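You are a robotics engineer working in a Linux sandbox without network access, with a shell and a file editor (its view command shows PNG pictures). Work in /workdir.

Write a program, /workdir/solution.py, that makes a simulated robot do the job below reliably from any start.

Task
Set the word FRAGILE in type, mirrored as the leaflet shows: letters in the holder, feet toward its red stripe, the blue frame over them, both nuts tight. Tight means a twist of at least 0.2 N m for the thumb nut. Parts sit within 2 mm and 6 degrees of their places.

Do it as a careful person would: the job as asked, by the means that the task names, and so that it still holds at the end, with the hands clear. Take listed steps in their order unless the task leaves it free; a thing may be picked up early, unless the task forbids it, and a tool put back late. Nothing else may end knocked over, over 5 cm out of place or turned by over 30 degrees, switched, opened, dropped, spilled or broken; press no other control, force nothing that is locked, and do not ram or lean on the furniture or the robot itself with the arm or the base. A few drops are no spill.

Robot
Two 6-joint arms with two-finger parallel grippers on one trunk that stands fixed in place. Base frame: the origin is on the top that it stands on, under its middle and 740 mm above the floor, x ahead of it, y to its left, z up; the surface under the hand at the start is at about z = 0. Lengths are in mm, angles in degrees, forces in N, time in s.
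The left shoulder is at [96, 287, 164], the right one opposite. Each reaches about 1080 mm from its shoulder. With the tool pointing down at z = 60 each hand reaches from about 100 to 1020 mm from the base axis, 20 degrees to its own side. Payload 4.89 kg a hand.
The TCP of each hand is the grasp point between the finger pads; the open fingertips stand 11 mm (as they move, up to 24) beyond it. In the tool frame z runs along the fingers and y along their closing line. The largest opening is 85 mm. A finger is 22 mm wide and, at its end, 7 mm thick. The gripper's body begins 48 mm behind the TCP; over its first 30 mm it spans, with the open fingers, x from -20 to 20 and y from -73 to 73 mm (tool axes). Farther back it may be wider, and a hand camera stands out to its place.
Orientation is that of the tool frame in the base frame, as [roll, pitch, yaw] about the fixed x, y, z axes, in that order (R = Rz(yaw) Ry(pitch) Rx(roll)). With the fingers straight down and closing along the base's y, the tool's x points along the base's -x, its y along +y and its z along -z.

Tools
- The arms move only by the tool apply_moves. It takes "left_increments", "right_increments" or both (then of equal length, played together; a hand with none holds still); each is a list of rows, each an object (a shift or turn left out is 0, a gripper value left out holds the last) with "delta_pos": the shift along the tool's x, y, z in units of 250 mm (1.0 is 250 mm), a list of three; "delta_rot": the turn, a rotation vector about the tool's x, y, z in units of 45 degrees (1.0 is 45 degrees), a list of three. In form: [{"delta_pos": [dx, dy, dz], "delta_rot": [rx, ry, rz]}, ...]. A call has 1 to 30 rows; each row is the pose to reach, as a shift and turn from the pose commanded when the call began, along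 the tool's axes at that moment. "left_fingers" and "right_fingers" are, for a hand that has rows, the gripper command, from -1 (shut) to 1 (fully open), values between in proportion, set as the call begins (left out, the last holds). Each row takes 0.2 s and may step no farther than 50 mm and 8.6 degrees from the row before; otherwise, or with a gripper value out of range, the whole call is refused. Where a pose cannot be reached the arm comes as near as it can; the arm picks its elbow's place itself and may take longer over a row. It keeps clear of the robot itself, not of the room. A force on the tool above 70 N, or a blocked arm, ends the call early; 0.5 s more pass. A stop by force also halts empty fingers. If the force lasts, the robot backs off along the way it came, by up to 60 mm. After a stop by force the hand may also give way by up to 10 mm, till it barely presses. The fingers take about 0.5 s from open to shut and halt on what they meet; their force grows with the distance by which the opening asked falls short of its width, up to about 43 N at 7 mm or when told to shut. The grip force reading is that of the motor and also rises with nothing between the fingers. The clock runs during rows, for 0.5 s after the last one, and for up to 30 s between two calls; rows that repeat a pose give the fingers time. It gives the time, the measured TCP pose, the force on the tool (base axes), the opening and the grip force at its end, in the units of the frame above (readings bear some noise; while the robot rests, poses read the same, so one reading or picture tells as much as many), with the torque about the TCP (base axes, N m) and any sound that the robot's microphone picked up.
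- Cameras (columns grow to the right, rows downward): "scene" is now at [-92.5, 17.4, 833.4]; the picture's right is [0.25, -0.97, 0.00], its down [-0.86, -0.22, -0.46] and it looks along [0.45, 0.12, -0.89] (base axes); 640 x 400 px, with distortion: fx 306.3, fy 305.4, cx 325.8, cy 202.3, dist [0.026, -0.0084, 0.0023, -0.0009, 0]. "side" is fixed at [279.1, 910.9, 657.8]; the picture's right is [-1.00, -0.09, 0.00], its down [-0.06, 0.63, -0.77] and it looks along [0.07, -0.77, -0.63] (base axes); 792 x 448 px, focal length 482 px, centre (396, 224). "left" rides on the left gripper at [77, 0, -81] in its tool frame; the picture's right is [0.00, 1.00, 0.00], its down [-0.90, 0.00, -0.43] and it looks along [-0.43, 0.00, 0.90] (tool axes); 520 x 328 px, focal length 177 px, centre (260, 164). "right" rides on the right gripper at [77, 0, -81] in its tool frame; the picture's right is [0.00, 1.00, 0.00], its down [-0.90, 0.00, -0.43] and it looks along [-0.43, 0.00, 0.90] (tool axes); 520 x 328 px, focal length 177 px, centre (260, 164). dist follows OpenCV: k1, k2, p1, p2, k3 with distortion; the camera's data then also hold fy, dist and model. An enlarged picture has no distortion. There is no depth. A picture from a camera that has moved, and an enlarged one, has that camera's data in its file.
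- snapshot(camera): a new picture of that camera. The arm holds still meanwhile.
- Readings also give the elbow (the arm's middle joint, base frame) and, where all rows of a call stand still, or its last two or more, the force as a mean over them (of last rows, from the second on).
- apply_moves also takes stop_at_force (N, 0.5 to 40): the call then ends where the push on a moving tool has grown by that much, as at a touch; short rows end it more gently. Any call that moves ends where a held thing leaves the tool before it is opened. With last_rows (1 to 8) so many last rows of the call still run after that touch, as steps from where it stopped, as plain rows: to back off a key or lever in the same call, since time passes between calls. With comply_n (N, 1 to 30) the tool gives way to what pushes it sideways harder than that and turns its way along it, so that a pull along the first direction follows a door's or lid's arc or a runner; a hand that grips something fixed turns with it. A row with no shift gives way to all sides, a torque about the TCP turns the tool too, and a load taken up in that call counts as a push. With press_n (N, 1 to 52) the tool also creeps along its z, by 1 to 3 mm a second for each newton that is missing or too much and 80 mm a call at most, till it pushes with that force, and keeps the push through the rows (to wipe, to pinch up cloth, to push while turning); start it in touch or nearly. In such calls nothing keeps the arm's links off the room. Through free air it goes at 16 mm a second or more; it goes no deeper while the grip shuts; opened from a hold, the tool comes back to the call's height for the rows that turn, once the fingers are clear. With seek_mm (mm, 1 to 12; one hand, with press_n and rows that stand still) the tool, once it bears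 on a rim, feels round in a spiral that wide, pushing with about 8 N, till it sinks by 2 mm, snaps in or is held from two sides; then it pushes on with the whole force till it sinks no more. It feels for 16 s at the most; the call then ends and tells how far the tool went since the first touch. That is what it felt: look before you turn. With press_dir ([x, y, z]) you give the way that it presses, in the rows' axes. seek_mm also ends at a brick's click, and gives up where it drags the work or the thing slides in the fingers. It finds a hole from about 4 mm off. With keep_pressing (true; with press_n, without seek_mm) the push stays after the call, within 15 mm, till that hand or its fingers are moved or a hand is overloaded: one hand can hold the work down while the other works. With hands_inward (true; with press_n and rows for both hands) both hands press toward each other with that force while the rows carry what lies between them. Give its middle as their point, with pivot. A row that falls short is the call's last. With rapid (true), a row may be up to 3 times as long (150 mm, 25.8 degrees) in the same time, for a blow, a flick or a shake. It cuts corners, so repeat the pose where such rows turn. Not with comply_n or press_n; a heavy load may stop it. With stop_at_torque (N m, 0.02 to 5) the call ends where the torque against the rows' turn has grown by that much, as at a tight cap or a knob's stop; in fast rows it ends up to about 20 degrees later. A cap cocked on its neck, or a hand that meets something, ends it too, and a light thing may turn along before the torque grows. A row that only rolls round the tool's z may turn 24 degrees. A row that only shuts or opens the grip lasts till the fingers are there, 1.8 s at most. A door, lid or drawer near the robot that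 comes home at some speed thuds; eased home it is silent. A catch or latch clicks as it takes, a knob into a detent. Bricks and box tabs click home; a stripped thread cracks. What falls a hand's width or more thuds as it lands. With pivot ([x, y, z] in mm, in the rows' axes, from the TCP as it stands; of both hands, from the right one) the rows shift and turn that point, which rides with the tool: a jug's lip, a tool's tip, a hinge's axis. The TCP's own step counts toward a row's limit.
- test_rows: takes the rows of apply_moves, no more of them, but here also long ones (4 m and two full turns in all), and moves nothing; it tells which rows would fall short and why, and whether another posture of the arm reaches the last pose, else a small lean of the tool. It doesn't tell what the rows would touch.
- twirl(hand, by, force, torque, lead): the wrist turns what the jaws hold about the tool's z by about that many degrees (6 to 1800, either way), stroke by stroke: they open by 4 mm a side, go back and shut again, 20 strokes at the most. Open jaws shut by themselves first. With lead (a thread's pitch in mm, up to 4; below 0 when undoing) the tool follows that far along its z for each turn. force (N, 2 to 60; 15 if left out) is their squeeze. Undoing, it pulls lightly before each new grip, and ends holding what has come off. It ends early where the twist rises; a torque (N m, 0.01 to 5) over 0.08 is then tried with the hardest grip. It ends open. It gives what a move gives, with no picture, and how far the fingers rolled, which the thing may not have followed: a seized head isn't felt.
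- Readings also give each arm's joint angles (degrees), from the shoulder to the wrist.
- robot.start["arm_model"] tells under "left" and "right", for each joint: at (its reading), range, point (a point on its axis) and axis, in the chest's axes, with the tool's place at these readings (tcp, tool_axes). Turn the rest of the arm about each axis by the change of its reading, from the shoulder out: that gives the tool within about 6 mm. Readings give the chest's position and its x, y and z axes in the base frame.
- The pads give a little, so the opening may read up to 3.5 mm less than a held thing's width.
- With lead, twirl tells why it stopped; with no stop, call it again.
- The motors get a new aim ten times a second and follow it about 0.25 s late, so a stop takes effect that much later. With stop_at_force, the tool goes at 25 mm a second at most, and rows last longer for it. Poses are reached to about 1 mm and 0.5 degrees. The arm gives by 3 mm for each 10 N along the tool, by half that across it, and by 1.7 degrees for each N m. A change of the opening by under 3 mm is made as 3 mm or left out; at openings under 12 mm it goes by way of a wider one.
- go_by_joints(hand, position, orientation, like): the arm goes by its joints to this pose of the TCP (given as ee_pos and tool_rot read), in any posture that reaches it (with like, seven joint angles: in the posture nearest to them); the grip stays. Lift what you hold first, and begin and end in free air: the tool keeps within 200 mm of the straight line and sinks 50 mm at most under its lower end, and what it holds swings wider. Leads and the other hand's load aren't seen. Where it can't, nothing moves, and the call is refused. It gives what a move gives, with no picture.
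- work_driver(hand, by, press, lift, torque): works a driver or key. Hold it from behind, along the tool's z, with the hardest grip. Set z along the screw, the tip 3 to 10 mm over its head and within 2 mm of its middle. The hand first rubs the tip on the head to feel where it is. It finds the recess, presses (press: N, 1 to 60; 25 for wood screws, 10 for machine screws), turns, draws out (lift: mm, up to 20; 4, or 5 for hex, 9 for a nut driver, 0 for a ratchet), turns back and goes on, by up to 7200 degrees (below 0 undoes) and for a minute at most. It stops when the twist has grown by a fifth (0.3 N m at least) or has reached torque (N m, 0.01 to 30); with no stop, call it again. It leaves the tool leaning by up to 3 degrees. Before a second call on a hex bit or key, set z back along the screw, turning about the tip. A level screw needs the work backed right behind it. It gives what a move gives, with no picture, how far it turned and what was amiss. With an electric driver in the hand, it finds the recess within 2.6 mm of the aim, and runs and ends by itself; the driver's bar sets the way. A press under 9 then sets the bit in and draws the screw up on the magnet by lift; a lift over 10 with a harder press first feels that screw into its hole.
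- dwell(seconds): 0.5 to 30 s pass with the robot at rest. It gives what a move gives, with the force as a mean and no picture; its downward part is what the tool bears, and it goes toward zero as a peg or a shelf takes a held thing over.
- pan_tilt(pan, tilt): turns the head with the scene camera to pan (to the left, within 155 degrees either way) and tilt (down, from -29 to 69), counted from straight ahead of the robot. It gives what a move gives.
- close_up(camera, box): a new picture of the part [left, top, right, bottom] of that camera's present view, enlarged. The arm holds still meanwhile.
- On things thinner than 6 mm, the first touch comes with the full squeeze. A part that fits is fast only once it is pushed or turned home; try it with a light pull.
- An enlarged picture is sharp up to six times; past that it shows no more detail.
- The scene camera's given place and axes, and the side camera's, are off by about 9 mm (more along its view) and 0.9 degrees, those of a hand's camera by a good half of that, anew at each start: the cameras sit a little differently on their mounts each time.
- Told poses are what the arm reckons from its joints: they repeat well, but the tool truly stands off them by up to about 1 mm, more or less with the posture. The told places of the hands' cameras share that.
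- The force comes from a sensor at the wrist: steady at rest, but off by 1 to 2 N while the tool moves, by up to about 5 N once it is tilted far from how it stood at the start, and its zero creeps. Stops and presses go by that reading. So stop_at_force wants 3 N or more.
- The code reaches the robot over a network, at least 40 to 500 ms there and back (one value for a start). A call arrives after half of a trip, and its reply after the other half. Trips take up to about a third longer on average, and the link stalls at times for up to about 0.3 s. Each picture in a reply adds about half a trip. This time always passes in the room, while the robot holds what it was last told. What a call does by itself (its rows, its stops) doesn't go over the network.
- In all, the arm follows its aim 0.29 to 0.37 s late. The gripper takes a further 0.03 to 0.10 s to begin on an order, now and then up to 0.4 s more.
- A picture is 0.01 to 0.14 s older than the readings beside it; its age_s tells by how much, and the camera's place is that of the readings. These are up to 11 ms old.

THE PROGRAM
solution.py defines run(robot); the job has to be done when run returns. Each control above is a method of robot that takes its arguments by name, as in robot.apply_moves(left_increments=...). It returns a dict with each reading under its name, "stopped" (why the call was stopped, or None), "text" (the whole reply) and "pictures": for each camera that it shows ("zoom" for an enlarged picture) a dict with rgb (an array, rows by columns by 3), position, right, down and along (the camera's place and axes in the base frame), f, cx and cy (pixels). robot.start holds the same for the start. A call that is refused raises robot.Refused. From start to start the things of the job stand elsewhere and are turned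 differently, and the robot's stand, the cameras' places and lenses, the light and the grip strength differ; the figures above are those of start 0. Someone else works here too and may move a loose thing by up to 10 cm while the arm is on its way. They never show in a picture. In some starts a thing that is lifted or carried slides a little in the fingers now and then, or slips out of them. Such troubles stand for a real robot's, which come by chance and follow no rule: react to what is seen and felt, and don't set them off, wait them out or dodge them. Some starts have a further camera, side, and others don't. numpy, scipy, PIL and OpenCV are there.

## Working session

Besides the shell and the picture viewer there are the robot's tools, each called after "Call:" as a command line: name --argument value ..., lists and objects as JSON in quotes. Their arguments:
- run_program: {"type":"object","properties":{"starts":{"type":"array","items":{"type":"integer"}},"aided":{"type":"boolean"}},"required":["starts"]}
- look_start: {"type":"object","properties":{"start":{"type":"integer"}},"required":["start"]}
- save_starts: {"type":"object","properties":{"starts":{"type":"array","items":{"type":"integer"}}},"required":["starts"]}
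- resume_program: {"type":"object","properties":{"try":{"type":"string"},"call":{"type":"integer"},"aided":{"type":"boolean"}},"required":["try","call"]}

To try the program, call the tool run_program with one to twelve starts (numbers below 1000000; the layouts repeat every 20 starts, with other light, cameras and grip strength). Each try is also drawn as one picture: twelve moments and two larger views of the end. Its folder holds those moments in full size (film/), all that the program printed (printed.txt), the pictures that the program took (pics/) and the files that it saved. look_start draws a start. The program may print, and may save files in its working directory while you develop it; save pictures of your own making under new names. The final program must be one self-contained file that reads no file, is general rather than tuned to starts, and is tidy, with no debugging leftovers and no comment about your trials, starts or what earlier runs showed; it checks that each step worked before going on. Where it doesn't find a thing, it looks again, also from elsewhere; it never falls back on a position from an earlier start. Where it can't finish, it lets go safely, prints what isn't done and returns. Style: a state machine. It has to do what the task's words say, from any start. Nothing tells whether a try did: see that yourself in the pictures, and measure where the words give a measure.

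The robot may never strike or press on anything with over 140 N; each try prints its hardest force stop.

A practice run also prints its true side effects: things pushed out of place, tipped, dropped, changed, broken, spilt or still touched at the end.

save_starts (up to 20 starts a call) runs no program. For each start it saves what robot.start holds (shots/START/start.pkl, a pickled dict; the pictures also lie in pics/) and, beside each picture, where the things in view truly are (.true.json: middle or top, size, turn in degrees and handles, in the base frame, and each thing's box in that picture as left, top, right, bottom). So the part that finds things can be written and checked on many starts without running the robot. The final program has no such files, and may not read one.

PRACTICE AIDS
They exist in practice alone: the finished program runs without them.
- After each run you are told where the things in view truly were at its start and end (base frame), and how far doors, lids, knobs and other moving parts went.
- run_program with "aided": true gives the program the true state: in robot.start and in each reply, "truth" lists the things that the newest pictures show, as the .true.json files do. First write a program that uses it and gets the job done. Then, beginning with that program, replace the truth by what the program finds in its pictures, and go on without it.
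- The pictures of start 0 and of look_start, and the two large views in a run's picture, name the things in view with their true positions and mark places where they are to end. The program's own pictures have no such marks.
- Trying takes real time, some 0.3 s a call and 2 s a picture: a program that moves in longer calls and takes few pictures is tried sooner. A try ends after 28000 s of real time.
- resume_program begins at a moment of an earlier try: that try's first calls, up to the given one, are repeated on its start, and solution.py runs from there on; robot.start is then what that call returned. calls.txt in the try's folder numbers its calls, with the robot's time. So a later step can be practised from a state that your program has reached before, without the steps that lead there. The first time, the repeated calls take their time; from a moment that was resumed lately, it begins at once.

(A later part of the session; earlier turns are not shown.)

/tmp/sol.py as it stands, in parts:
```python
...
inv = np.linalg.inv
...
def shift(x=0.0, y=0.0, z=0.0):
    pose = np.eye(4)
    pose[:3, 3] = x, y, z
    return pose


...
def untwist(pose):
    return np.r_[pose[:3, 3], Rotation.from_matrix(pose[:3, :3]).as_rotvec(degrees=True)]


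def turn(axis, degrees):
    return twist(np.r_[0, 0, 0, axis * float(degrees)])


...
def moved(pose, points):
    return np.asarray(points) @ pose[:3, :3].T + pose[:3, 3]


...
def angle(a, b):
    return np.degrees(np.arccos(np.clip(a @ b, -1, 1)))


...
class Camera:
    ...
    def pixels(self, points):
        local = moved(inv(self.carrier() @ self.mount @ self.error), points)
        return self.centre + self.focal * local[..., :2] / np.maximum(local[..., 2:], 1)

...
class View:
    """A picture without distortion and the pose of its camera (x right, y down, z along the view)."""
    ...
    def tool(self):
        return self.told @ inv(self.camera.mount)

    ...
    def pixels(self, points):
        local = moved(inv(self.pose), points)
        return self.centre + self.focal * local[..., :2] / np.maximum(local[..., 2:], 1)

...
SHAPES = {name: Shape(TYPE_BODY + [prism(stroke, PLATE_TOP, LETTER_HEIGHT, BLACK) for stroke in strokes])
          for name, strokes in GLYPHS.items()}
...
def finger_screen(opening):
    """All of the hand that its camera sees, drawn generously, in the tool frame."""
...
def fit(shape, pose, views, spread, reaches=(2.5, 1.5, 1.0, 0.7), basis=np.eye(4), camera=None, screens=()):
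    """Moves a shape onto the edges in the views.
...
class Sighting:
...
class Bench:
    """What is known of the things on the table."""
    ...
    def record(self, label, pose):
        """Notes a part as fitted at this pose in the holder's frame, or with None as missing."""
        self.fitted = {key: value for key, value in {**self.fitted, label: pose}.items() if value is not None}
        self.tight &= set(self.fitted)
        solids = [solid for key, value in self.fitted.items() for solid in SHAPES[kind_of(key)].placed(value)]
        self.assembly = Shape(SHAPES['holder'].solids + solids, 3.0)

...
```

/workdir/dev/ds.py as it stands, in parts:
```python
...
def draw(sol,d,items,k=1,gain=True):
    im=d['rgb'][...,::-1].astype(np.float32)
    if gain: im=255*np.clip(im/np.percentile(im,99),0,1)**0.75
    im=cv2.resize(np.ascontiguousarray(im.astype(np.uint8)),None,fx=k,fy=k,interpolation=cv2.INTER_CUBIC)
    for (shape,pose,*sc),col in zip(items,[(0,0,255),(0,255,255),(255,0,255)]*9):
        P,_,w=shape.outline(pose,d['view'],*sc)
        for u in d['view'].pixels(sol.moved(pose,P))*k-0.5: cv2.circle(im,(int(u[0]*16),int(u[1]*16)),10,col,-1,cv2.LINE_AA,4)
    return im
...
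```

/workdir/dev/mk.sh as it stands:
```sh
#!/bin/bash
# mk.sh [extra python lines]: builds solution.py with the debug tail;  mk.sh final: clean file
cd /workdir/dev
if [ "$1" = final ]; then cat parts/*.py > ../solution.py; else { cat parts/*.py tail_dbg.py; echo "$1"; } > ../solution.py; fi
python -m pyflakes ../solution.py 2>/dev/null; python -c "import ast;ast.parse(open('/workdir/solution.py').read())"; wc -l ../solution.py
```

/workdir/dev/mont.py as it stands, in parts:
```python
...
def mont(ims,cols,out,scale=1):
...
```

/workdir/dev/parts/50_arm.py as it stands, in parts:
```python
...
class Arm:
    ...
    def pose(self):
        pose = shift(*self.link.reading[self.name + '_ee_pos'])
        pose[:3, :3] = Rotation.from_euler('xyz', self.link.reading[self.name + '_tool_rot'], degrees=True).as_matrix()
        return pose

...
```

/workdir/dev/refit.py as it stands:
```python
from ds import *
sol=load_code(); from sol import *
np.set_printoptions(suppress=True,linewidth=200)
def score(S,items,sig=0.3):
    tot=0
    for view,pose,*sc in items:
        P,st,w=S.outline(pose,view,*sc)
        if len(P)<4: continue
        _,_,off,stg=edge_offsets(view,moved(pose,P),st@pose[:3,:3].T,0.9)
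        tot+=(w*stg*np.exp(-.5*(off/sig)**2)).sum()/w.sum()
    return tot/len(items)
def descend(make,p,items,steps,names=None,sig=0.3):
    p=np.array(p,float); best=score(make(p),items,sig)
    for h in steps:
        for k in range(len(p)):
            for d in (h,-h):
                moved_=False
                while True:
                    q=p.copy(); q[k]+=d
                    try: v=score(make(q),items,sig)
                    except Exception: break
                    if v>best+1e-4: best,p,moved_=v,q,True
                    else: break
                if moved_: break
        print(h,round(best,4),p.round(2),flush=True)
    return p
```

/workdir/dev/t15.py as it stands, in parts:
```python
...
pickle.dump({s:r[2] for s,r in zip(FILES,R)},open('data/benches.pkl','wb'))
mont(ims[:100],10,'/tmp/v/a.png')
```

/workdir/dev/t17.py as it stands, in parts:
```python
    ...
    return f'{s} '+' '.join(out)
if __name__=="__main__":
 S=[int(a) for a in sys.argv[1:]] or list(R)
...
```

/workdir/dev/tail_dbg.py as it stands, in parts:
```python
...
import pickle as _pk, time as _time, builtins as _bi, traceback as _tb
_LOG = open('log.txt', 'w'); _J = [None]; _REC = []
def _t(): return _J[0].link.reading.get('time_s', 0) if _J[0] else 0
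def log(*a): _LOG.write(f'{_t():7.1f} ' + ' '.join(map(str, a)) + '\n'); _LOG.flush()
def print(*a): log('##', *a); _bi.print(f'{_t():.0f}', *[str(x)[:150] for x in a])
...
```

```bash
cd /workdir; cut -c1-190 runs/017_start120/log.txt | grep -v 'recognise.*None'
```

```text
    0.0 SURVEY 
   20.9 TAKE_STOCK 
   37.9    travel left [272.7, 83.2, 111.4, 165.0, 180.0] True [0.1s]
   37.9    set_fingers 85.0 -> 85.1 [0.0s]
   37.9    calibrate v21 0.92 [-3.49 -4.36 -0.21  0.27 -0.25 -0.1 ] [0.3s]
   45.4    travel left [327.9, 67.4, 111.9, -15.0, 180.0] True [0.0s]
   45.4    holder_views [22, 23] [305.1, 73.4, 0.0, 76.2, 0.0] [1.1s]
   45.4    recognise v14 [ 338. -228.    3.] -> nut [339.8, -229.9, 6.0, 7.1, 0.0] sh 0.86 ev 58 [0.5s]
   45.4    recognise v14 [ 287. -219.    3.] -> nut [291.8, -221.7, 0.1, -0.7, 0.0] sh 0.83 ev 58 [0.5s]
   45.4    recognise v2 [342. 523.   3.] -> G [349.0, 538.4, -0.1, -1.8, 0.1] sh 0.76 ev 136 [0.4s]
   45.4    recognise v6 [322. 416.   3.] -> I [332.8, 426.2, -0.0, 94.8, 0.1] sh 0.74 ev 117 [0.3s]
   45.4    recognise v5 [435. 396.   3.] -> A [440.0, 406.2, 2.7, -92.9, 9.8] sh 0.68 ev 93 [0.4s]
   45.4    recognise v3 [265. 414.   3.] -> T [270.0, 423.3, 6.0, -93.0, 0.1] sh 0.74 ev 127 [0.3s]
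   45.4    recognise v6 [383. 300.   3.] -> P [392.8, 308.9, 0.0, -88.4, 0.0] sh 0.76 ev 136 [0.4s]
   45.4    recognise v6 [418. 213.   3.] -> F [428.8, 219.9, -0.1, 146.1, 0.1] sh 0.78 ev 151 [0.4s]
   45.4    recognise v10 [386. -18.   3.] -> E [400.6, -16.7, -0.0, 86.3, 0.0] sh 0.79 ev 151 [0.4s]
   45.4    recognise v7 [271. 371.   3.] -> R [281.2, 374.9, 5.9, 125.6, 0.4] sh 0.75 ev 121 [0.4s]
   45.4    recognise v11 [191. 162.   3.] -> L [201.0, 169.9, -0.1, 33.6, 0.1] sh 0.78 ev 142 [0.4s]
   45.4 CHOOSE 
   45.4    best E left E cost 1.4 w 24.8 grasp [400.6, -16.8, 38.2, 86.3, 180.0] goal [287.9, 3.5, 14.0, 76.2, 0.0] [0.1s]
   45.4 INSPECT 
   58.5    travel left [411.9, -16.7, 87.7, 0.0, 180.0] True [0.0s]
   58.5    recognise v24 [401. -17.   3.] -> E [400.8, -16.2, 0.1, 86.3, 0.1] sh 0.89 ev 187 [0.6s]
   58.5 APPROACH 
   58.5    best E left E cost 1.4 w 24.8 grasp [400.9, -16.2, 38.2, 86.3, 179.9] goal [287.9, 3.5, 14.0, 76.2, 0.0] [0.0s]
   62.6    travel left [401.0, -16.3, 113.2, 86.3, 179.9] True [0.0s]
   64.5    set_fingers 39.8 -> 39.6 [0.0s]
   64.5    refit [24, 25] E [400.8, -16.2, 0.1, 86.3, 0.1] -> E [401.0, -16.4, 0.5, 86.3, 0.1] sh 0.84 ev 178 [0.1s]
   64.5    best E left E cost 1.0 w 24.8 grasp [401.1, -16.4, 38.7, 86.3, 179.9] goal [287.9, 3.5, 14.0, 76.2, 0.0] [0.0s]
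   64.5 PICK 
   69.8    feel False to [401.1, -16.4, 38.7, 86.3, 179.9] at [401.4, -16.4, 38.8, 86.0, 179.8] F [0.3 0.2 0.3] [0.0s]
   71.4    set_fingers 0 -> 24.8 [0.0s]
   71.4 CARRY E
   75.2    travel left [287.9, 3.5, 100.2, 76.2, 180.0] True [0.0s]
   75.2 ALIGN E
   75.2    see_held v26 [288.2, 2.3, 60.7, 76.3, 1.0] sh 0.95 in tool [ 1.00e+00 -1.00e-01  3.89e+01 -1.80e+02 -0.00e+00 -1.50e+00] [0.0s]
   75.2    see_holder v26 [305.0, 73.6, 0.2, 76.1, 0.0] sh 0.79 [0.0s]
   76.5    see_held v27 [287.5, 3.6, 63.1, 76.0, 0.3] sh 0.94 in tool [ 9.00e-01 -1.00e-01  3.89e+01 -1.80e+02 -1.00e-01 -1.40e+00] [0.0s]
   76.5    see_holder v27 [305.1, 73.5, 0.9, 76.1, 0.0] sh 0.81 [0.0s]
   76.5 INSERT E
   79.1    feel False to [287.5, 4.1, 63.2, 76.2, 179.2] at [287.9, 4.0, 63.5, 76.1, 179.2] F [ 0.2 -0.3  0.4] [0.0s]
   81.6    feel False to [287.5, 4.1, 50.7, 76.2, 179.2] at [287.7, 3.5, 52.9, 76.1, 179.3] F [-0.5  1.1  6. ] [0.0s]
   83.5    set_fingers 35.8 -> 35.6 [0.0s]
   84.8 CHECK E
   84.8    see_holder v28 [305.0, 73.4, 0.0, 76.2, 0.2] sh 0.83 [0.0s]
   84.8    seated E [28] [-72.5, -0.2, 14.0, -0.1, 1.1] [0.0s]
   84.8 CHOOSE E
   84.8    best F left F cost 1.4 w 24.8 grasp [428.8, 219.9, 38.1, 146.1, 179.9] goal [322.1, 143.3, 14.0, 76.2, 0.0] [0.1s]
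   84.8 INSPECT 
   87.6    travel left [434.4, 229.7, 87.7, 60.0, 180.0] True [0.0s]
   87.6    recognise v29 [429. 220.   3.] -> F [428.8, 220.5, 0.0, 145.9, 0.1] sh 0.89 ev 169 [0.6s]
   87.6 APPROACH 
   87.6    best F left F cost 1.6 w 24.8 grasp [428.8, 220.5, 38.2, 145.9, 179.9] goal [322.1, 143.3, 14.0, 76.2, 0.0] [0.0s]
   91.7    travel left [428.8, 220.6, 113.2, 145.9, 179.9] True [0.0s]
   93.2    set_fingers 39.8 -> 39.6 [0.0s]
   93.2    refit [29, 30] F [428.8, 220.5, 0.0, 145.9, 0.1] -> F [429.0, 220.6, 0.4, 146.1, 0.2] sh 0.88 ev 183 [0.1s]
   93.2    best F left F cost 1.3 w 24.8 grasp [429.0, 220.7, 38.6, 146.1, 179.8] goal [322.1, 143.3, 14.0, 76.2, 0.0] [0.0s]
   93.2 PICK 
   98.3    feel False to [429.0, 220.7, 38.6, 146.1, 179.8] at [428.9, 220.6, 38.2, 145.9, 179.7] F [0.2 0.1 0.3] [0.0s]
   99.8    set_fingers 0 -> 24.8 [0.0s]
   99.8 CARRY F
  104.2    travel left [322.1, 143.3, 100.2, 76.2, 180.0] True [0.0s]
  104.2 ALIGN F
  104.2    see_held v31 [322.3, 143.3, 61.0, 76.6, 0.3] sh 0.96 in tool [ 4.00e-01 -1.00e-01  3.87e+01 -1.80e+02  0.00e+00 -7.00e-01] [0.0s]
  104.2    see_holder v31 [305.0, 74.0, 1.0, 76.1, 0.1] sh 0.81 [0.0s]
  105.3    see_held v32 [322.2, 143.1, 61.7, 76.2, 0.3] sh 0.96 in tool [   0.3   -0.2   38.6 -179.9   -0.    -0.9] [0.0s]
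  105.3    see_holder v32 [304.8, 73.8, 0.8, 76.1, 0.1] sh 0.81 [0.0s]
  105.3 INSERT F
  107.9    feel False to [321.9, 143.8, 64.0, 75.9, 179.2] at [322.3, 143.5, 63.7, 75.7, 179.1] F [-0.1 -0.2  0.4] [0.0s]
  110.7    call apply_moves stopped in row 9 (left hand): the force on the tool changed by as much as was asked; the commanded pose now lies on the row's line, as far along as the tool got  
  110.7    feel True to [321.9, 143.8, 51.5, 75.9, 179.2] at [321.8, 142.6, 52.5, 75.9, 179.0] F [-0.5 -1.   1.3] [0.0s]
  112.2    set_fingers 35.8 -> 35.6 [0.0s]
  113.6 CHECK F
  113.6    see_holder v33 [304.5, 73.7, 0.5, 76.1, 0.3] sh 0.86 [0.1s]
  113.6    seated F [33] [72.2, -0.4, 14.1, -0.3, 0.1] [0.0s]
  113.6 CHOOSE F
```

```bash
cd /workdir/dev; sed -i 's/^_LOG = open/np.set_printoptions(suppress=True)\n_LOG = open/' tail_dbg.py; ./mk.sh
```

```text
1774 ../solution.py
```

Call:
run_program --starts '[140,141,142,150]' --aided true

```text
start 140: the program ran to its end; ended at 872 s after 557 calls; force stops 0; side effects: none; picture: runs/018_start140/film.png
truly, at the start (base frame, mm): type holder middle [304.0, 74.0, 20.0], turned 76.0 degrees; letter g type middle [347.0, 538.0, 18.0], turned -1.0 degrees; letter e type middle [400.0, -16.0, 18.0], turned 86.0 degrees; letter i type middle [328.0, 423.0, 24.0], turned -85.0 degrees; letter r type middle [279.0, 375.0, 24.0], turned 126.0 degrees; letter f type middle [428.0, 220.0, 18.0], turned 146.0 degrees; letter l type middle [199.0, 170.0, 18.0], turned 34.0 degrees; letter a type middle [441.0, 406.0, 21.0], turned -91.0 degrees; clamp frame middle [328.0, -135.0, 22.0], turned 0.0 degrees; thumb nut middle [288.0, -220.0, 13.0], turned 90.0 degrees; thumb nut middle [339.0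, -230.0, 13.0], turned 9.0 degrees; letter p type middle [388.0, 307.0, 24.0], turned -88.0 degrees; type leaflet middle [573.0, 90.0, 133.0], turned -90.0 degrees; type board middle [328.0, 365.0, 3.0], turned -90.0 degrees; clamp board middle [328.0, -175.0, 9.0], turned -90.0 degrees; letter t type middle [268.0, 423.0, 24.0], turned -93.0 degrees
truly, at the end (base frame, mm): type holder middle [304.0, 74.0, 20.0], turned 76.0 degrees; letter g type middle [314.0, 72.0, 37.0], turned 80.0 degrees; letter e type middle [287.0, 4.0, 32.0], turned 76.0 degrees; letter i type middle [298.0, 50.0, 32.0], turned -104.0 degrees; letter r type middle [315.0, 121.0, 32.0], turned 76.0 degrees; letter f type middle [321.0, 143.0, 32.0], turned 76.0 degrees; letter l type middle [293.0, 27.0, 32.0], turned 76.0 degrees; letter a type middle [310.0, 97.0, 32.0], turned 76.0 degrees; clamp frame middle [334.0, -155.0, 22.0], turned 0.0 degrees; thumb nut middle [288.0, -220.0, 13.0], turned 90.0 degrees; thumb nut middle [339.0, -230.0, 13.0], turned 9.0 degrees
235 INSPECT: the R isn't where it was seen
374 The A stopped 2.8 mm above its place.
480 The frame stopped 17.7 mm above its place.
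486 The frame stopped 21.3 mm above its place.
493 The frame stopped 21.4 mm above its place.
500 The frame stopped 20.7 mm above its place.
506 The frame stopped 21.5 mm above its place.
517 The frame stopped 19.5 mm above its place.
524 The frame stopped 20.3 mm above its place.
530 The frame stopped 19.8 mm above its place.
536 The frame stopped 20.0 mm above its place.
541 The frame stopped 34.2 mm above its place.
542 ALIGN: the holder isn't where it was
776 INSPECT: no hand gets a view of the letter
858 INSPECT: the G isn't where it was seen
858 Giving up. Not done: R, A, G, I, frame, first nut, second nut.

start 141: the program ran to its end; ended at 278 s after 165 calls; force stops 0; side effects: none; picture: runs/018_start141/film.png
truly, at the start (base frame, mm): type holder middle [389.0, 22.0, 20.0], turned -72.0 degrees; letter g type middle [272.0, 30.0, 18.0], turned -32.0 degrees; letter e type middle [434.0, 427.0, 22.0], turned 19.0 degrees; letter i type middle [373.0, 371.0, 24.0], turned -30.0 degrees; letter r type middle [360.0, 298.0, 24.0], turned 142.0 degrees; letter f type middle [289.0, 462.0, 18.0], turned -83.0 degrees; letter l type middle [531.0, 332.0, 18.0], turned 34.0 degrees; letter a type middle [347.0, 196.0, 10.0], turned 111.0 degrees; clamp frame middle [378.0, -185.0, 22.0], turned 0.0 degrees; thumb nut middle [338.0, -270.0, 13.0], turned 90.0 degrees; thumb nut middle [412.0, -248.0, 13.0], turned -61.0 degrees; type leaflet middle [623.0, 40.0, 133.0], turned -90.0 degrees; letter p type middle [426.0, 263.0, 24.0], turned -87.0 degrees; letter t type middle [304.0, 377.0, 24.0], turned -92.0 degrees; type board middle [365.0, 320.0, 3.0], turned -89.0 degrees; clamp board middle [378.0, -225.0, 9.0], turned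 -90.0 degrees
truly, at the end (base frame, mm): type holder middle [389.0, 22.0, 20.0], turned -72.0 degrees; letter g type middle [389.0, 22.0, 32.0], turned -72.0 degrees; letter e type middle [434.0, 427.0, 22.0], turned 19.0 degrees; letter i type middle [373.0, 371.0, 24.0], turned -30.0 degrees; letter r type middle [361.0, 295.0, 24.0], turned 143.0 degrees; letter f type middle [289.0, 462.0, 18.0], turned -83.0 degrees; letter l type middle [531.0, 332.0, 18.0], turned 34.0 degrees; letter a type middle [347.0, 196.0, 10.0], turned 111.0 degrees; clamp frame middle [378.0, -185.0, 22.0], turned 0.0 degrees; thumb nut middle [338.0, -270.0, 13.0], turned 90.0 degrees; thumb nut middle [412.0, -248.0, 13.0], turned -61.0 degrees
140 The R stopped 10.9 mm above its place.
146 The R stopped 11.8 mm above its place.
153 The R stopped 10.4 mm above its place.
160 The R stopped 9.7 mm above its place.
174 The R stopped 8.8 mm above its place.
181 The R stopped 5.7 mm above its place.
190 The R stopped 4.1 mm above its place.
197 The R stopped 8.3 mm above its place.
206 The R stopped 8.8 mm above its place.
213 The R stopped 8.0 mm above its place.
220 The R stopped 8.3 mm above its place.
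227 The R stopped 10.0 mm above its place.
234 The R stopped 9.1 mm above its place.
240 The R stopped 7.5 mm above its place.
248 The R stopped 9.3 mm above its place.
250 Giving up. Not done: F, R, A, I, L, E, frame, first nut, second nut.

start 142: the program ran to its end; ended at 1007 s after 613 calls; force stops 0; side effects: none; picture: runs/018_start142/film.png
truly, at the start (base frame, mm): type holder middle [296.0, 16.0, 20.0], turned -89.0 degrees; letter g type middle [277.0, 264.0, 24.0], turned 146.0 degrees; letter e type middle [191.0, 51.0, 18.0], turned -89.0 degrees; letter i type middle [328.0, 373.0, 24.0], turned -85.0 degrees; letter r type middle [328.0, 315.0, 24.0], turned -92.0 degrees; letter f type middle [188.0, 176.0, 18.0], turned -58.0 degrees; letter l type middle [377.0, 92.0, 18.0], turned 97.0 degrees; letter a type middle [324.0, 435.0, 10.0], turned -117.0 degrees; clamp frame middle [328.0, -185.0, 22.0], turned 0.0 degrees; thumb nut middle [366.0, -261.0, 13.0], turned 59.0 degrees; thumb nut middle [284.0, -315.0, 10.0], turned 171.0 degrees; type leaflet middle [573.0, 40.0, 133.0], turned -90.0 degrees; letter p type middle [388.0, 257.0, 24.0], turned -88.0 degrees; type board middle [328.0, 315.0, 3.0], turned -90.0 degrees; clamp board middle [328.0, -225.0, 9.0], turned -90.0 degrees; letter t type middle [268.0, 373.0, 24.0], turned -93.0 degrees
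truly, at the end (base frame, mm): type holder middle [296.0, 16.0, 20.0], turned -89.0 degrees; letter g type middle [296.0, 16.0, 32.0], turned -89.0 degrees; letter e type middle [294.0, 89.0, 32.0], turned -89.0 degrees; letter i type middle [295.0, 40.0, 32.0], turned -89.0 degrees; letter r type middle [297.0, -32.0, 32.0], turned -89.0 degrees; letter f type middle [297.0, -55.0, 32.0], turned -88.0 degrees; letter l type middle [294.0, 65.0, 32.0], turned -88.0 degrees; letter a type middle [297.0, -7.0, 32.0], turned -89.0 degrees; clamp frame middle [328.0, -185.0, 22.0], turned 0.0 degrees; thumb nut middle [366.0, -261.0, 13.0], turned 59.0 degrees; thumb nut middle [284.0, -315.0, 10.0], turned 171.0 degrees
241 CARRY: the right arm stopped: stopped in row 4 (right hand): the held thing left the tool; the commanded pose is now the measured one
475 CARRY: the left arm stopped: stopped in row 13 (left hand): the held thing left the tool; the commanded pose is now the measured one
676 SET_DOWN: the part isn't seen in the fingers
678 RECOVER: the right arm stopped: stopped in row 2 (right hand): the held thing left the tool; the commanded pose is now the measured one
840 SET_DOWN: the left arm stopped: stopped in row 3 (left hand): the arm was blocked (hand on something outside); the commanded pose is now the measured 
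842 RECOVER: the left arm stopped: stopped in row 2 (left hand): the arm was blocked (hand on something outside); the commanded pose is now the measured o
843 RECOVER: the left arm stopped: stopped in row 2 (left hand): the arm was blocked (hand on something outside); the commanded pose is now the measured o
844 RECOVER: the left arm stopped: stopped in row 2 (left hand): the arm was blocked (hand on something outside); the commanded pose is now the measured o
845 RECOVER: the left arm stopped: stopped in row 2 (left hand): the arm was blocked (hand on something outside); the commanded pose is now the measured o
846 RECOVER: the left arm stopped: stopped in row 2 (left hand): the arm was blocked (hand on something outside); the commanded pose is now the measured o
848 RECOVER: the left arm stopped: stopped in row 2 (left hand): the arm was blocked (hand on something outside); the commanded pose is now the measured o
849 RECOVER: the left arm stopped: stopped in row 3 (left hand): the arm was blocked; the commanded pose is now the measured one
851 RECOVER: the left arm stopped: stopped in row 2 (left hand): the arm was blocked (hand on something outside); the commanded pose is now the measured o
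853 RECOVER: the left arm stopped: stopped in row 3 (left hand): the arm was blocked (hand on something outside); the commanded pose is now the measured o
985 The L stopped 31.6 mm above its place.
986 Giving up. Not done: R, I, L, frame, first nut, second nut.

start 150: the program ran to its end; ended at 1858 s after 1180 calls; force stops 0; side effects: none; picture: runs/018_start150/film.png
truly, at the start (base frame, mm): type holder middle [351.0, 51.0, 20.0], turned 5.0 degrees; letter g type middle [496.0, 437.0, 21.0], turned -103.0 degrees; letter e type middle [203.0, 171.0, 18.0], turned -156.0 degrees; letter i type middle [413.0, 419.0, 24.0], turned -76.0 degrees; letter r type middle [378.0, 365.0, 24.0], turned -92.0 degrees; letter f type middle [223.0, 463.0, 18.0], turned 97.0 degrees; letter l type middle [254.0, 450.0, 16.0], turned -7.0 degrees; letter a type middle [476.0, 492.0, 18.0], turned -89.0 degrees; clamp frame middle [386.0, -130.0, 22.0], turned 0.0 degrees; thumb nut middle [425.0, -261.0, 10.0], turned -52.0 degrees; thumb nut middle [376.0, -231.0, 13.0], turned -18.0 degrees; letter p type middle [438.0, 307.0, 24.0], turned -88.0 degrees; type leaflet middle [631.0, 96.0, 133.0], turned -90.0 degrees; type board middle [378.0, 365.0, 3.0], turned -90.0 degrees; letter t type middle [318.0, 423.0, 24.0], turned -93.0 degrees; clamp board middle [386.0, -170.0, 9.0], turned -90.0 degrees
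truly, at the end (base frame, mm): type holder middle [350.0, 52.0, 20.0], turned 5.0 degrees; letter g type middle [350.0, 52.0, 32.0], turned 5.0 degrees; letter e type middle [279.0, 45.0, 32.0], turned 6.0 degrees; letter i type middle [326.0, 49.0, 32.0], turned -175.0 degrees; letter r type middle [399.0, 56.0, 32.0], turned 5.0 degrees; letter f type middle [423.0, 59.0, 32.0], turned 5.0 degrees; letter l type middle [303.0, 47.0, 32.0], turned 5.0 degrees; letter a type middle [374.0, 54.0, 32.0], turned 5.0 degrees; clamp frame middle [370.0, -27.0, 4.0], turned -6.0 degrees; thumb nut middle [425.0, -267.0, 9.0], turned -61.0 degrees; thumb nut middle [376.0, -233.0, 13.0], turned -17.0 degrees
160 The A stopped 4.2 mm above its place.
257 INSPECT: no hand gets a view of the L
583 The L stopped 2.7 mm above its place.
782 CARRY: the left arm stopped: stopped in row 4 (left hand): the held thing left the tool; the commanded pose is now the measured one
886 SEARCH: no part that can be taken was found for: A, I
1019 SEARCH: no part that can be taken was found for: A, I
1200 SEARCH: no part that can be taken was found for: A, I
1383 SEARCH: no part that can be taken was found for: A, I
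1491 The L stopped 2.6 mm above its place.
1572 SEARCH: no part that can be taken was found for: A, I
1704 SEARCH: no part that can be taken was found for: A, I
1819 The R stopped 31.0 mm above its place.
1823 The R stopped 31.3 mm above its place.
1826 The R stopped 33.5 mm above its place.
1832 The R stopped 33.5 mm above its place.
1833 Giving up. Not done: R, A, I, frame, first nut, second nut.
```

```bash
cd /workdir; f=runs/018_start141/log.txt; grep -v 'recognise.*None' $f | awk '$1>84 && $1<162' | sed 's/; the commanded.*//' | cut -c1-170
```

```text
   88.6    feel False to [271.5, 30.6, 39.6, -30.9, 179.9] at [271.3, 30.5, 39.3, -30.8, 179.8] F [ 0.4 -0.2  1. ] [0.0s]
   90.4    set_fingers 0 -> 24.8 [0.0s]
   90.4 CARRY G
   94.8    travel right [388.6, 21.8, 100.2, -72.6, 180.0] True [0.0s]
   94.8 ALIGN G
   94.8    see_held v26 [388.3, 21.5, 61.1, -72.8, 2.4] sh 0.70 in tool [   0.6   -0.    39.2 -179.9   -0.     3.6] [0.0s]
   94.8    see_holder v26 [388.4, 22.6, -0.1, -72.5, 0.2] sh 0.74 [0.0s]
   96.6    see_held v27 [388.4, 23.4, 61.9, -72.3, 2.7] sh 0.84 in tool [  -0.7   -0.1   39.6 -179.9   -0.1   -1.2] [0.0s]
   96.6    see_holder v27 [388.2, 22.8, -0.1, -72.5, 0.1] sh 0.77 [0.0s]
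   96.6 INSERT G
   99.9    feel False to [388.5, 22.8, 63.2, -72.4, 179.4] at [388.7, 22.9, 63.5, -72.3, 179.5] F [0.7 0.1 0.9] [0.0s]
  103.0    call apply_moves stopped in row 9 (right hand): the force on the tool changed by as much as was asked
  103.0    feel True to [388.5, 22.8, 50.7, -72.4, 179.4] at [388.8, 22.8, 53.3, -72.3, 179.6] F [0.  0.  1.4] [0.0s]
  104.8    set_fingers 35.8 -> 35.9 [0.0s]
  106.4 CHECK G
  106.4    see_holder v28 [388.4, 22.8, -0.0, -72.5, 0.1] sh 0.79 [0.0s]
  106.4    seated G [28] [-0.8, 0.0, 13.2, 0.4, 0.7] [0.0s]
  106.4 CHOOSE G
  106.4    best R right R cost 2.3 w 24.8 grasp [360.6, 298.2, 44.1, -37.5, 179.9] goal [402.9, -23.0, 14.0, -72.5, 0.0] [0.1s]
  106.4 INSPECT 
  110.2    travel right [355.9, 289.7, 94.1, -120.0, 180.0] True [0.0s]
  110.2    recognise v29 [361. 298.   3.] -> R [360.5, 298.5, 6.0, 142.5, 0.0] sh 0.77 ev 132 [0.7s]
  110.2 APPROACH 
  110.2    best R right R cost 2.5 w 24.8 grasp [360.5, 298.5, 44.2, 142.5, 180.0] goal [402.9, -23.0, 14.0, -72.5, 0.0] [0.0s]
  115.5    travel right [360.5, 298.5, 119.2, 142.5, 180.0] True [0.0s]
  117.1    set_fingers 39.8 -> 40.0 [0.0s]
  117.1    refit [29, 30] R [360.5, 298.5, 6.0, 142.5, 0.0] -> R [360.2, 297.8, 7.2, 142.6, 0.0] sh 0.74 ev 138 [0.1s]
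  117.1    refit [29, 30] P [425.8, 262.9, 5.9, -87.3, 0.0] -> P [425.4, 263.2, 6.9, -86.3, 0.1] sh 0.62 ev 85 [0.1s]
  117.1    refit [29, 30] I [376.6, 374.0, 0.0, -29.9, 0.1] -> I [372.9, 370.6, 6.5, -29.9, 0.1] sh 0.82 ev 139 [0.0s]
  117.1    best R right R cost 2.1 w 24.8 grasp [360.2, 297.8, 45.4, 142.6, 180.0] goal [402.9, -23.0, 14.0, -72.5, 0.0] [0.0s]
  117.1 PICK 
  123.6    feel False to [360.2, 297.8, 45.4, 142.6, 180.0] at [360.1, 297.9, 45.3, 142.7, 179.8] F [ 0.5 -0.4  1. ] [0.0s]
  125.4    set_fingers 0 -> 24.8 [0.0s]
  125.4 CARRY R
  132.4    travel right [402.9, -23.0, 100.2, -72.5, 180.0] True [0.0s]
  132.4 ALIGN R
  132.4    see_held v31 [402.0, -25.3, 61.3, -72.8, 7.1] sh 0.58 in tool [  1.6   0.2  38.3 179.6   0.2 -10.7] [0.0s]
  132.4    see_holder v31 [388.2, 22.8, -0.5, -72.5, 0.2] sh 0.77 [0.0s]
  134.3    see_held v32 [402.6, -21.8, 61.5, -72.5, 0.3] sh 0.60 in tool [  2.4   0.4  39.1 179.5   0.3 -11.2] [0.0s]
  134.3    see_holder v32 [388.4, 22.6, -0.3, -72.5, 0.1] sh 0.79 [0.0s]
  136.1    see_held v33 [402.2, -22.9, 62.2, -72.5, 0.3] sh 0.60 in tool [  2.6   0.5  39.3 179.5   0.3 -11.2] [0.0s]
  136.1    see_holder v33 [388.1, 22.8, -0.2, -72.4, 0.1] sh 0.80 [0.0s]
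  136.1 INSERT R
  139.7    call apply_moves stopped in row 8 (right hand): the force on the tool changed by as much as was asked
  139.7    feel True to [405.1, -26.5, 62.9, -72.2, 173.1] at [405.0, -26.9, 63.8, -72.4, 172.8] F [0.9 0.  1.5] [0.0s]
  139.7 ## The R stopped 10.9 mm above its place.
  141.5 ALIGN R
  141.5    see_held v34 [402.4, -23.0, 63.0, -72.5, 0.4] sh 0.62 in tool [  2.4   0.6  39.  179.4   0.3 -10.9] [0.0s]
  141.5    see_holder v34 [388.4, 22.8, -0.3, -72.4, 0.1] sh 0.80 [0.0s]
  141.5 INSERT R
  144.8    feel False to [405.2, -26.2, 62.2, -72.2, 173.0] at [404.9, -26.0, 64.0, -71.9, 172.8] F [-2.1 -1.5  4.5] [0.0s]
  146.3    call apply_moves stopped in row 3 (right hand): the force on the tool changed by as much as was asked
  146.3    feel True to [405.2, -26.2, 49.7, -72.2, 173.0] at [404.9, -26.1, 64.0, -71.9, 172.8] F [-0.1 -0.6  1.3] [0.0s]
  146.3 ## The R stopped 11.8 mm above its place.
  148.2 ALIGN R
  148.2    see_held v35 [403.1, -22.7, 60.9, -72.1, 0.5] sh 0.59 in tool [  3.1   0.6  39.8 179.5   0.3 -11.3] [0.0s]
  148.2    see_holder v35 [388.4, 22.5, -0.1, -72.4, 0.2] sh 0.79 [0.0s]
  148.2 INSERT R
  151.4    feel False to [405.0, -26.7, 63.6, -72.4, 172.8] at [405.3, -26.5, 64.0, -72.4, 172.7] F [-2.1 -1.5  3.1] [0.0s]
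  153.2    call apply_moves stopped in row 4 (right hand): the force on the tool changed by as much as was asked
  153.2    feel True to [405.0, -26.7, 51.1, -72.4, 172.8] at [405.3, -26.6, 64.0, -72.4, 172.8] F [ 0.4 -0.3  1.7] [0.0s]
  153.2 ## The R stopped 10.4 mm above its place.
  155.0 ALIGN R
  155.0    see_held v36 [402.6, -23.2, 61.0, -72.6, 0.1] sh 0.60 in tool [  3.2   0.5  39.9 179.5   0.3 -11.4] [0.0s]
  155.0    see_holder v36 [388.4, 22.7, -0.3, -72.4, 0.1] sh 0.79 [0.0s]
  155.0 INSERT R
  158.3    feel False to [405.1, -26.5, 64.2, -72.3, 172.8] at [405.4, -26.9, 64.5, -72.4, 172.8] F [-1.  -1.4  1.1] [0.0s]
  160.0    call apply_moves stopped in row 4 (right hand): the force on the tool changed by as much as was asked
  160.0    feel True to [405.1, -26.5, 51.7, -72.3, 172.8] at [405.4, -27.1, 63.9, -72.4, 172.8] F [ 0.2 -0.9  1.1] [0.0s]
  160.0 ## The R stopped 9.7 mm above its place.
  161.8 ALIGN R
  161.8    see_held v37 [402.6, -22.3, 61.5, -72.6, 0.2] sh 0.63 in tool [  3.4   0.5  40.2 179.6   0.4 -11.6] [0.0s]
  161.8    see_holder v37 [388.6, 22.7, -0.4, -72.5, 0.2] sh 0.81 [0.0s]
```

```bash
cd /workdir/dev; cat > rv.py <<'E'
# views of a logged run
from refit import *
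import sys
class C: pass
def rundir(r): return sorted(glob.glob(f'/workdir/runs/*{r}'))[-1]
def rview(r,n):
    d=pickle.load(open(f'{rundir(r)}/v{n:03d}.pkl','rb')); c=C(); c.mount,c.error,c.name=d['mount'],d['error'],d['name']; c.spread=[5,5,5,.6,.6,.6]
    d['rgb']=cv2.imdecode(d['rgb'],1); v=d['view']=View(d['rgb'],d['told'],d['focal'],d['centre'],c); v.d=d; v.n=n
    if d['opening'] is not None: v.screens=[(finger_screen(d['opening']),v.tool)]
    return v
def rbench(r,n):
    """bench at the last state entered before view n"""
    S=[s for s in pickle.load(open(f'{rundir(r)}/states.pkl','rb')) if s[1]<n][-1]; b=S[2]; B=Bench()
    B.holder,B.leaflet,B.risers,B.bare=b['holder'],b['leaflet'],b['risers'],b['bare']; B.loose=[Sighting(k,p,1,1) for k,p in b['loose']]
    for l,p in b['fitted'].items(): B.record(l,p)
    B.grip,B.label,B.state=S[3],S[4],S[0]
    return B
def P(T): return np.r_[T[:3, 3].round(1), round(np.degrees(np.arctan2(T[1, 0], T[0, 0])), 1), round(angle(T[:3, 2], Z), 1)].tolist()
def pic(v,items=(),k=1,text=''):
    im=draw(sol,v.d,items,k); cv2.putText(im,f'v{v.n} {text}',(3,15),0,.55,(255,255,255),2); return im
if __name__=='__main__':
    mont([pic(rview(sys.argv[1],int(n))) for n in sys.argv[2:]],3,'/tmp/v/a.png')
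E
rm -f /tmp/v/a.png; python rv.py 141 29 30 31 32 33 34
```

```text
(no output)
```

View /tmp/v/a.png

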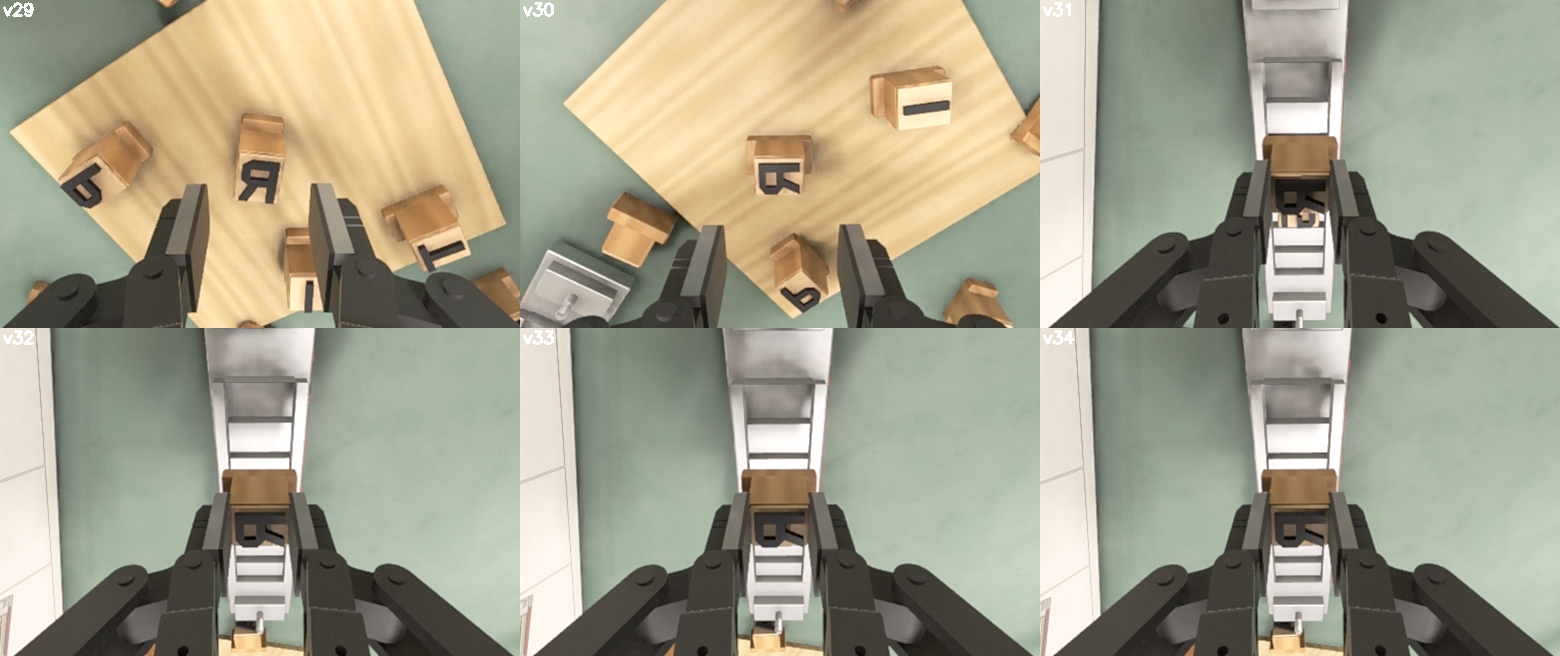

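```bash
cd /workdir/dev; cat > t19.py <<'E'
from rv import *
ims=[]
for r,n,kind in (('141',26,'G'),('141',27,'G'),('141',31,'R'),('141',33,'R')):
    v=rview(r,n); B=rbench(r,26 if n<28 else 31); S=SHAPES[kind]; res=[]
    for x,z,w in itertools.product((-4,-2,0,2,4),(-4,-2,0,2,4,6,8,10),(-10,-5,0,5,10)):
        f=fit(S,v.tool@shift(x,0,z)@turn(Y,w)@inv(B.grip),[v],(3,.25,3,.4,5,.4),basis=v.tool); res.append((f.share,f.evidence,untwist(inv(v.tool)@f.pose@B.grip).round(1),f.pose))
    res.sort(key=lambda r:-r[0]); shown=[]
    for sh,ev,d,p in res:
        if all(np.abs(d-e).max()>1 for e in shown): 
            shown.append(d); print(n,round(sh,2),round(ev),d)
            if len(shown)<3: ims.append(cv2.getRectSubPix(pic(v,[(S,p)],3),(400,400),tuple(map(float,3*v.pixels(moved(p,S.middle))))))
        if len(shown)>3: break
mont(ims,4,'/tmp/v/a.png')
E
rm -f /tmp/v/a.png; python t19.py
```

```text
26 0.89 136 [ 0.7 -0.   1.3 -0.  -0.2  0. ]
26 0.88 133 [-0.1 -0.1  2.4 -0.   0.2  0. ]
26 0.85 130 [ 1.4 -0.   0.4 -0.1  3.2  0. ]
26 0.78 112 [ 2.1  0.  -0.6 -0.1 -0.8  0. ]
27 0.89 134 [ 1.1 -0.1  1.1 -0.1 -1.1  0.1]
27 0.88 132 [ 0.3 -0.1  2.2 -0.1 -0.8  0.1]
27 0.84 127 [ 1.1 -0.   1.  -0.1  2.   0.1]
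27 0.75 107 [ 0.4 -0.   2.1 -0.1  8.3  0.1]
31 0.81 124 [-1.7 -0.   8.2 -0.  -0.6 -0. ]
31 0.81 123 [-0.8 -0.   7.   0.  -1.   0. ]
31 0.79 119 [-0.6 -0.   6.7  0.   1.9  0. ]
31 0.76 111 [ 1.1 -0.   5.8 -0.  -3.2  0.1]
33 0.91 151 [-1.4 -0.   7.7  0.1 -1.  -0.1]
33 0.76 115 [2.4 0.4 2.5 0.1 6.8 0.1]
33 0.75 108 [ 0.6  0.   6.5  0.1 -3.3  0. ]
33 0.73 105 [ 1.   0.3  4.5 -0.   7.5  0.1]
```

View /tmp/v/a.png

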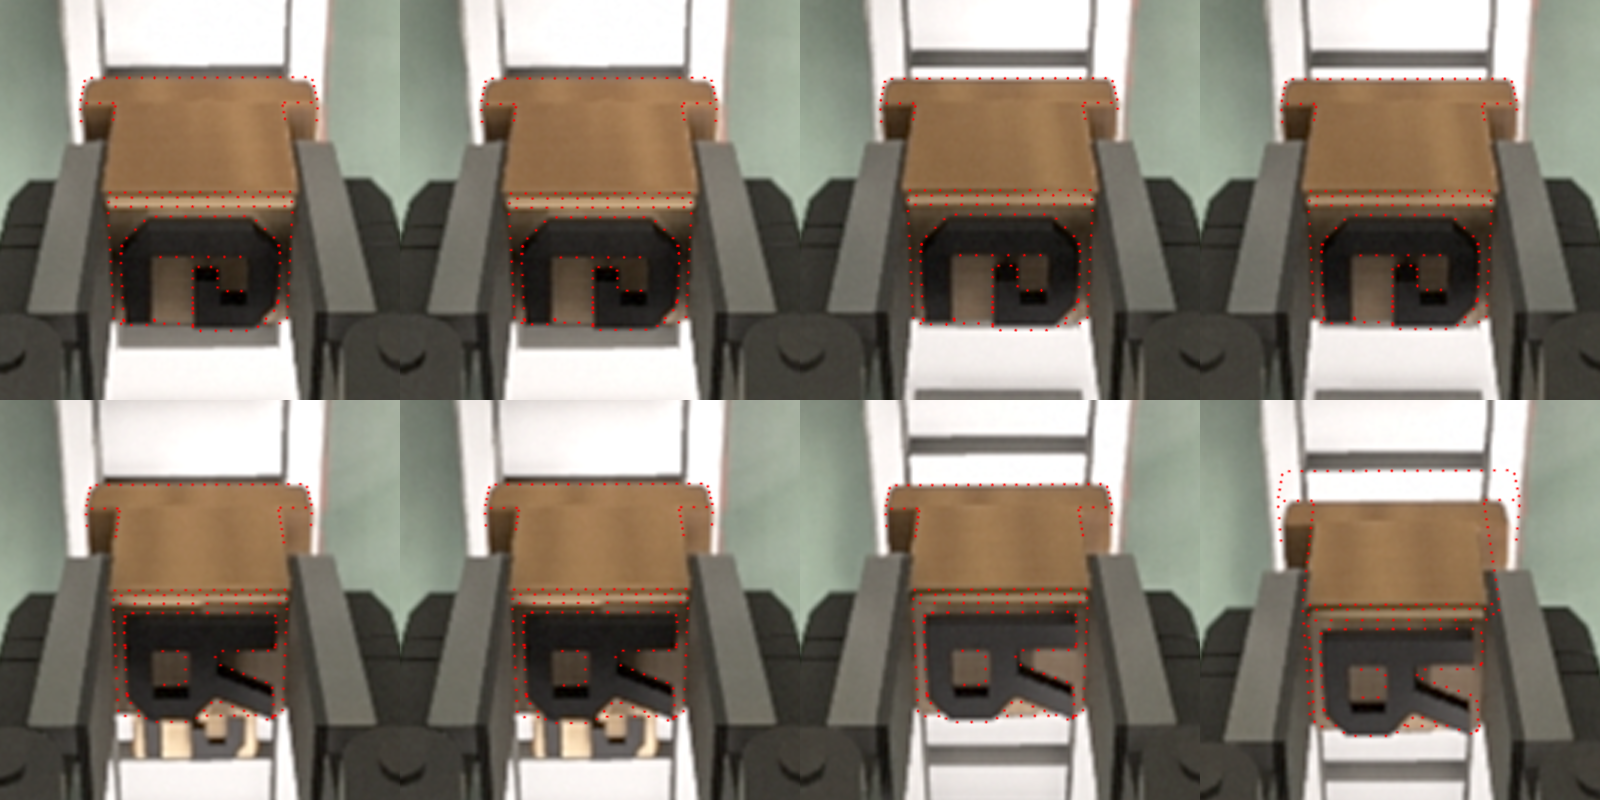

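```bash
cd /workdir; cat > dev/lg.sh <<'E'
#!/bin/bash
# lg.sh run from to : compact log
f=$(ls -d /workdir/runs/*$1 | tail -1)/log.txt
grep -v 'recognise.*None' $f | awk -v a=$2 -v b=$3 '$1>=a && $1<=b' | grep -v -e 'call apply_moves.*as much as was asked' -e "${4:-zzzz}" | sed 's/; the commanded.*//; s/ \[0\.[0-9]s\]//; s/,//g; s/  */ /g' | cut -c1-165
E
chmod +x dev/lg.sh; dev/lg.sh 140 228 236; echo; dev/lg.sh 140 425 490 'travel\|set_fingers'
```

```text
 234.8 travel right [273.1 370.7 90.9 -150.0 180.0] True
 234.8 set_fingers 85.0 -> 85.2
 234.8 calibrate v49 0.92 [-4.01 -2.65 1.45 0.42 0.09 -0.01]
 234.8 ## INSPECT: the R isn't where it was seen
 234.8 RECOVER 
 234.8 SURVEY 

 425.2 recognise v94 [290. 19. 17.] -> L [291.3 24.6 14.8 75.9 5.8] sh 0.76 ev 125
 425.2 APPROACH 
 425.2 best L left L cost 0.9 w 24.8 grasp [293.7 27.6 52.8 75.9 174.2] goal [292.5 27.4 14.0 75.8 0.0]
 428.9 refit [94 95] L [291.3 24.6 14.8 75.9 5.8] -> L [291.0 24.8 14.2 75.6 5.3] sh 0.65 ev 93
 428.9 best L left L cost 0.9 w 24.8 grasp [293.5 27.4 52.2 75.6 174.7] goal [292.5 27.4 14.0 75.8 0.0]
 428.9 PICK 
 434.4 feel False to [293.5 27.4 52.2 75.6 174.7] at [293.3 28.0 52.6 75.6 174.6] F [-0.1 0.3 -0.1]
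 436.0 CARRY L
 438.6 ALIGN L
 438.6 see_held v96 [293.6 28.8 62.4 75.8 1.4] sh 0.78 in tool [ 0.1 -0.1 38.1 -179.8 -0. 2.4]
 438.6 see_holder v96 [304.9 73.8 1.2 75.8 0.1] sh 0.66
 439.9 see_held v97 [293.1 27.7 61.8 75.8 2.2] sh 0.79 in tool [ 1.2 -0.1 38.2 -179.8 0. 5.5]
 439.9 see_holder v97 [305.1 73.9 1.7 75.7 0.1] sh 0.67
 439.9 INSERT L
 442.7 feel False to [292.6 28.0 63.6 75.7 176.4] at [292.9 27.5 63.1 75.8 176.3] F [-0.5 -0.2 0.9]
 445.3 feel False to [292.6 28.0 51.1 75.7 176.4] at [292.9 27.3 52.3 75.9 176.1] F [-1.1 -3. 2. ]
 448.3 CHECK L
 448.3 see_holder v98 [304.8 74.4 0.9 75.9 0.1] sh 0.68
 448.3 seated L [98] [-48.9 -0.7 14.7 -0.1 1.7]
 448.3 CHOOSE L
 448.3 best frame left frame cost 2.4 w 47.8 grasp [327.9 -137.2 41.0 0.0 180.0] goal [304.8 74.4 23.0 75.9 0.0]
 448.3 INSPECT 
 450.8 refit [99] frame [327.9 -137.2 18.0 0.0 0.0] -> frame [328.0 -134.8 18.5 -0.1 0.1] sh 0.67 ev 387
 450.8 APPROACH 
 450.8 best frame left frame cost 2.4 w 47.8 grasp [328.1 -134.8 41.6 -0.1 179.9] goal [304.8 74.4 23.0 75.9 0.0]
 456.3 refit [99 100] frame [328.0 -134.8 18.5 -0.1 0.1] -> frame [329.0 -135.5 17.3 -0.2 0.4] sh 0.72 ev 284
 456.3 best frame left frame cost 2.1 w 47.8 grasp [329.0 -135.4 40.4 -0.2 179.6] goal [304.8 74.4 23.0 75.9 0.0]
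 456.3 PICK 
 461.6 feel False to [329.0 -135.4 40.4 -0.2 179.6] at [328.7 -135.3 40.5 -0.5 179.6] F [ 0. -0.4 0.9]
 463.3 CARRY frame
 470.0 ALIGN frame
 470.0 see_held v101 [304.8 72.5 62.2 76.0 0.1] sh 0.69 in tool [ 2.5 0. 22.7 180. 0.2 -0.5]
 470.0 see_holder v101 [304.7 73.6 -0.2 75.9 0.1] sh 0.59
 471.3 see_held v102 [304.3 72.3 61.5 75.6 0.3] sh 0.67 in tool [ 3.7 0.1 22.9 179.9 0.2 -0.7]
 471.3 see_holder v102 [304.5 73.4 -0.4 75.8 0.0] sh 0.60
 472.8 see_held v103 [304.5 74.5 62.3 76.1 0.3] sh 0.65 in tool [ 3.3 0.2 22.8 179.7 0.2 -0.6]
 472.8 see_holder v103 [304.5 73.3 -0.4 75.8 0.1] sh 0.59
 474.1 see_held v104 [304.2 72.8 62.2 75.7 0.1] sh 0.70 in tool [ 4.1 0.1 22.9 179.7 0.1 -0.8]
 474.1 see_holder v104 [304.3 73.7 -0.5 75.8 0.0] sh 0.58
 475.5 INSERT frame
 476.9 feel False to [304.6 76.7 74.1 75.9 179.5] at [305.1 76.4 74.4 75.8 179.4] F [-0.6 0.1 -1.5]
 480.2 feel True to [304.6 76.7 42.6 75.9 179.5] at [304.9 76.7 62.8 75.8 179.6] F [ 0. 0.1 -1.2]
 480.2 ## The frame stopped 17.7 mm above its place.
 481.6 ALIGN frame
 481.6 see_held v105 [304.8 73.0 61.9 75.7 0.6] sh 0.71 in tool [ 4.7 0.2 22.9 179.6 0.1 -1.3]
 481.6 see_holder v105 [304.6 73.6 -0.2 75.8 0.0] sh 0.60
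 481.6 INSERT frame
 483.3 feel False to [304.5 77.4 74.4 76.0 179.0] at [304.7 77.7 74.4 76.3 179.2] F [-0.1 -0.2 -1.4]
 486.1 feel True to [304.5 77.4 42.9 76.0 179.0] at [304.4 77.7 66.7 76.3 178.8] F [-0.7 0.1 -1.2]
 486.1 ## The frame stopped 21.3 mm above its place.
 487.3 ALIGN frame
 487.3 see_held v106 [303.9 73.2 61.6 76.2 1.2] sh 0.66 in tool [ 5.2 0.3 23.1 179.5 0.1 -0. ]
 487.3 see_holder v106 [304.4 73.8 0.1 76.0 0.0] sh 0.58
 488.6 see_held v107 [304.4 72.9 62.1 75.8 0.4] sh 0.68 in tool [ 5.7 0.3 23.2 179.5 0.1 -0.2]
 488.6 see_holder v107 [304.3 73.6 -0.5 75.9 0.0] sh 0.59
 488.6 INSERT frame
```

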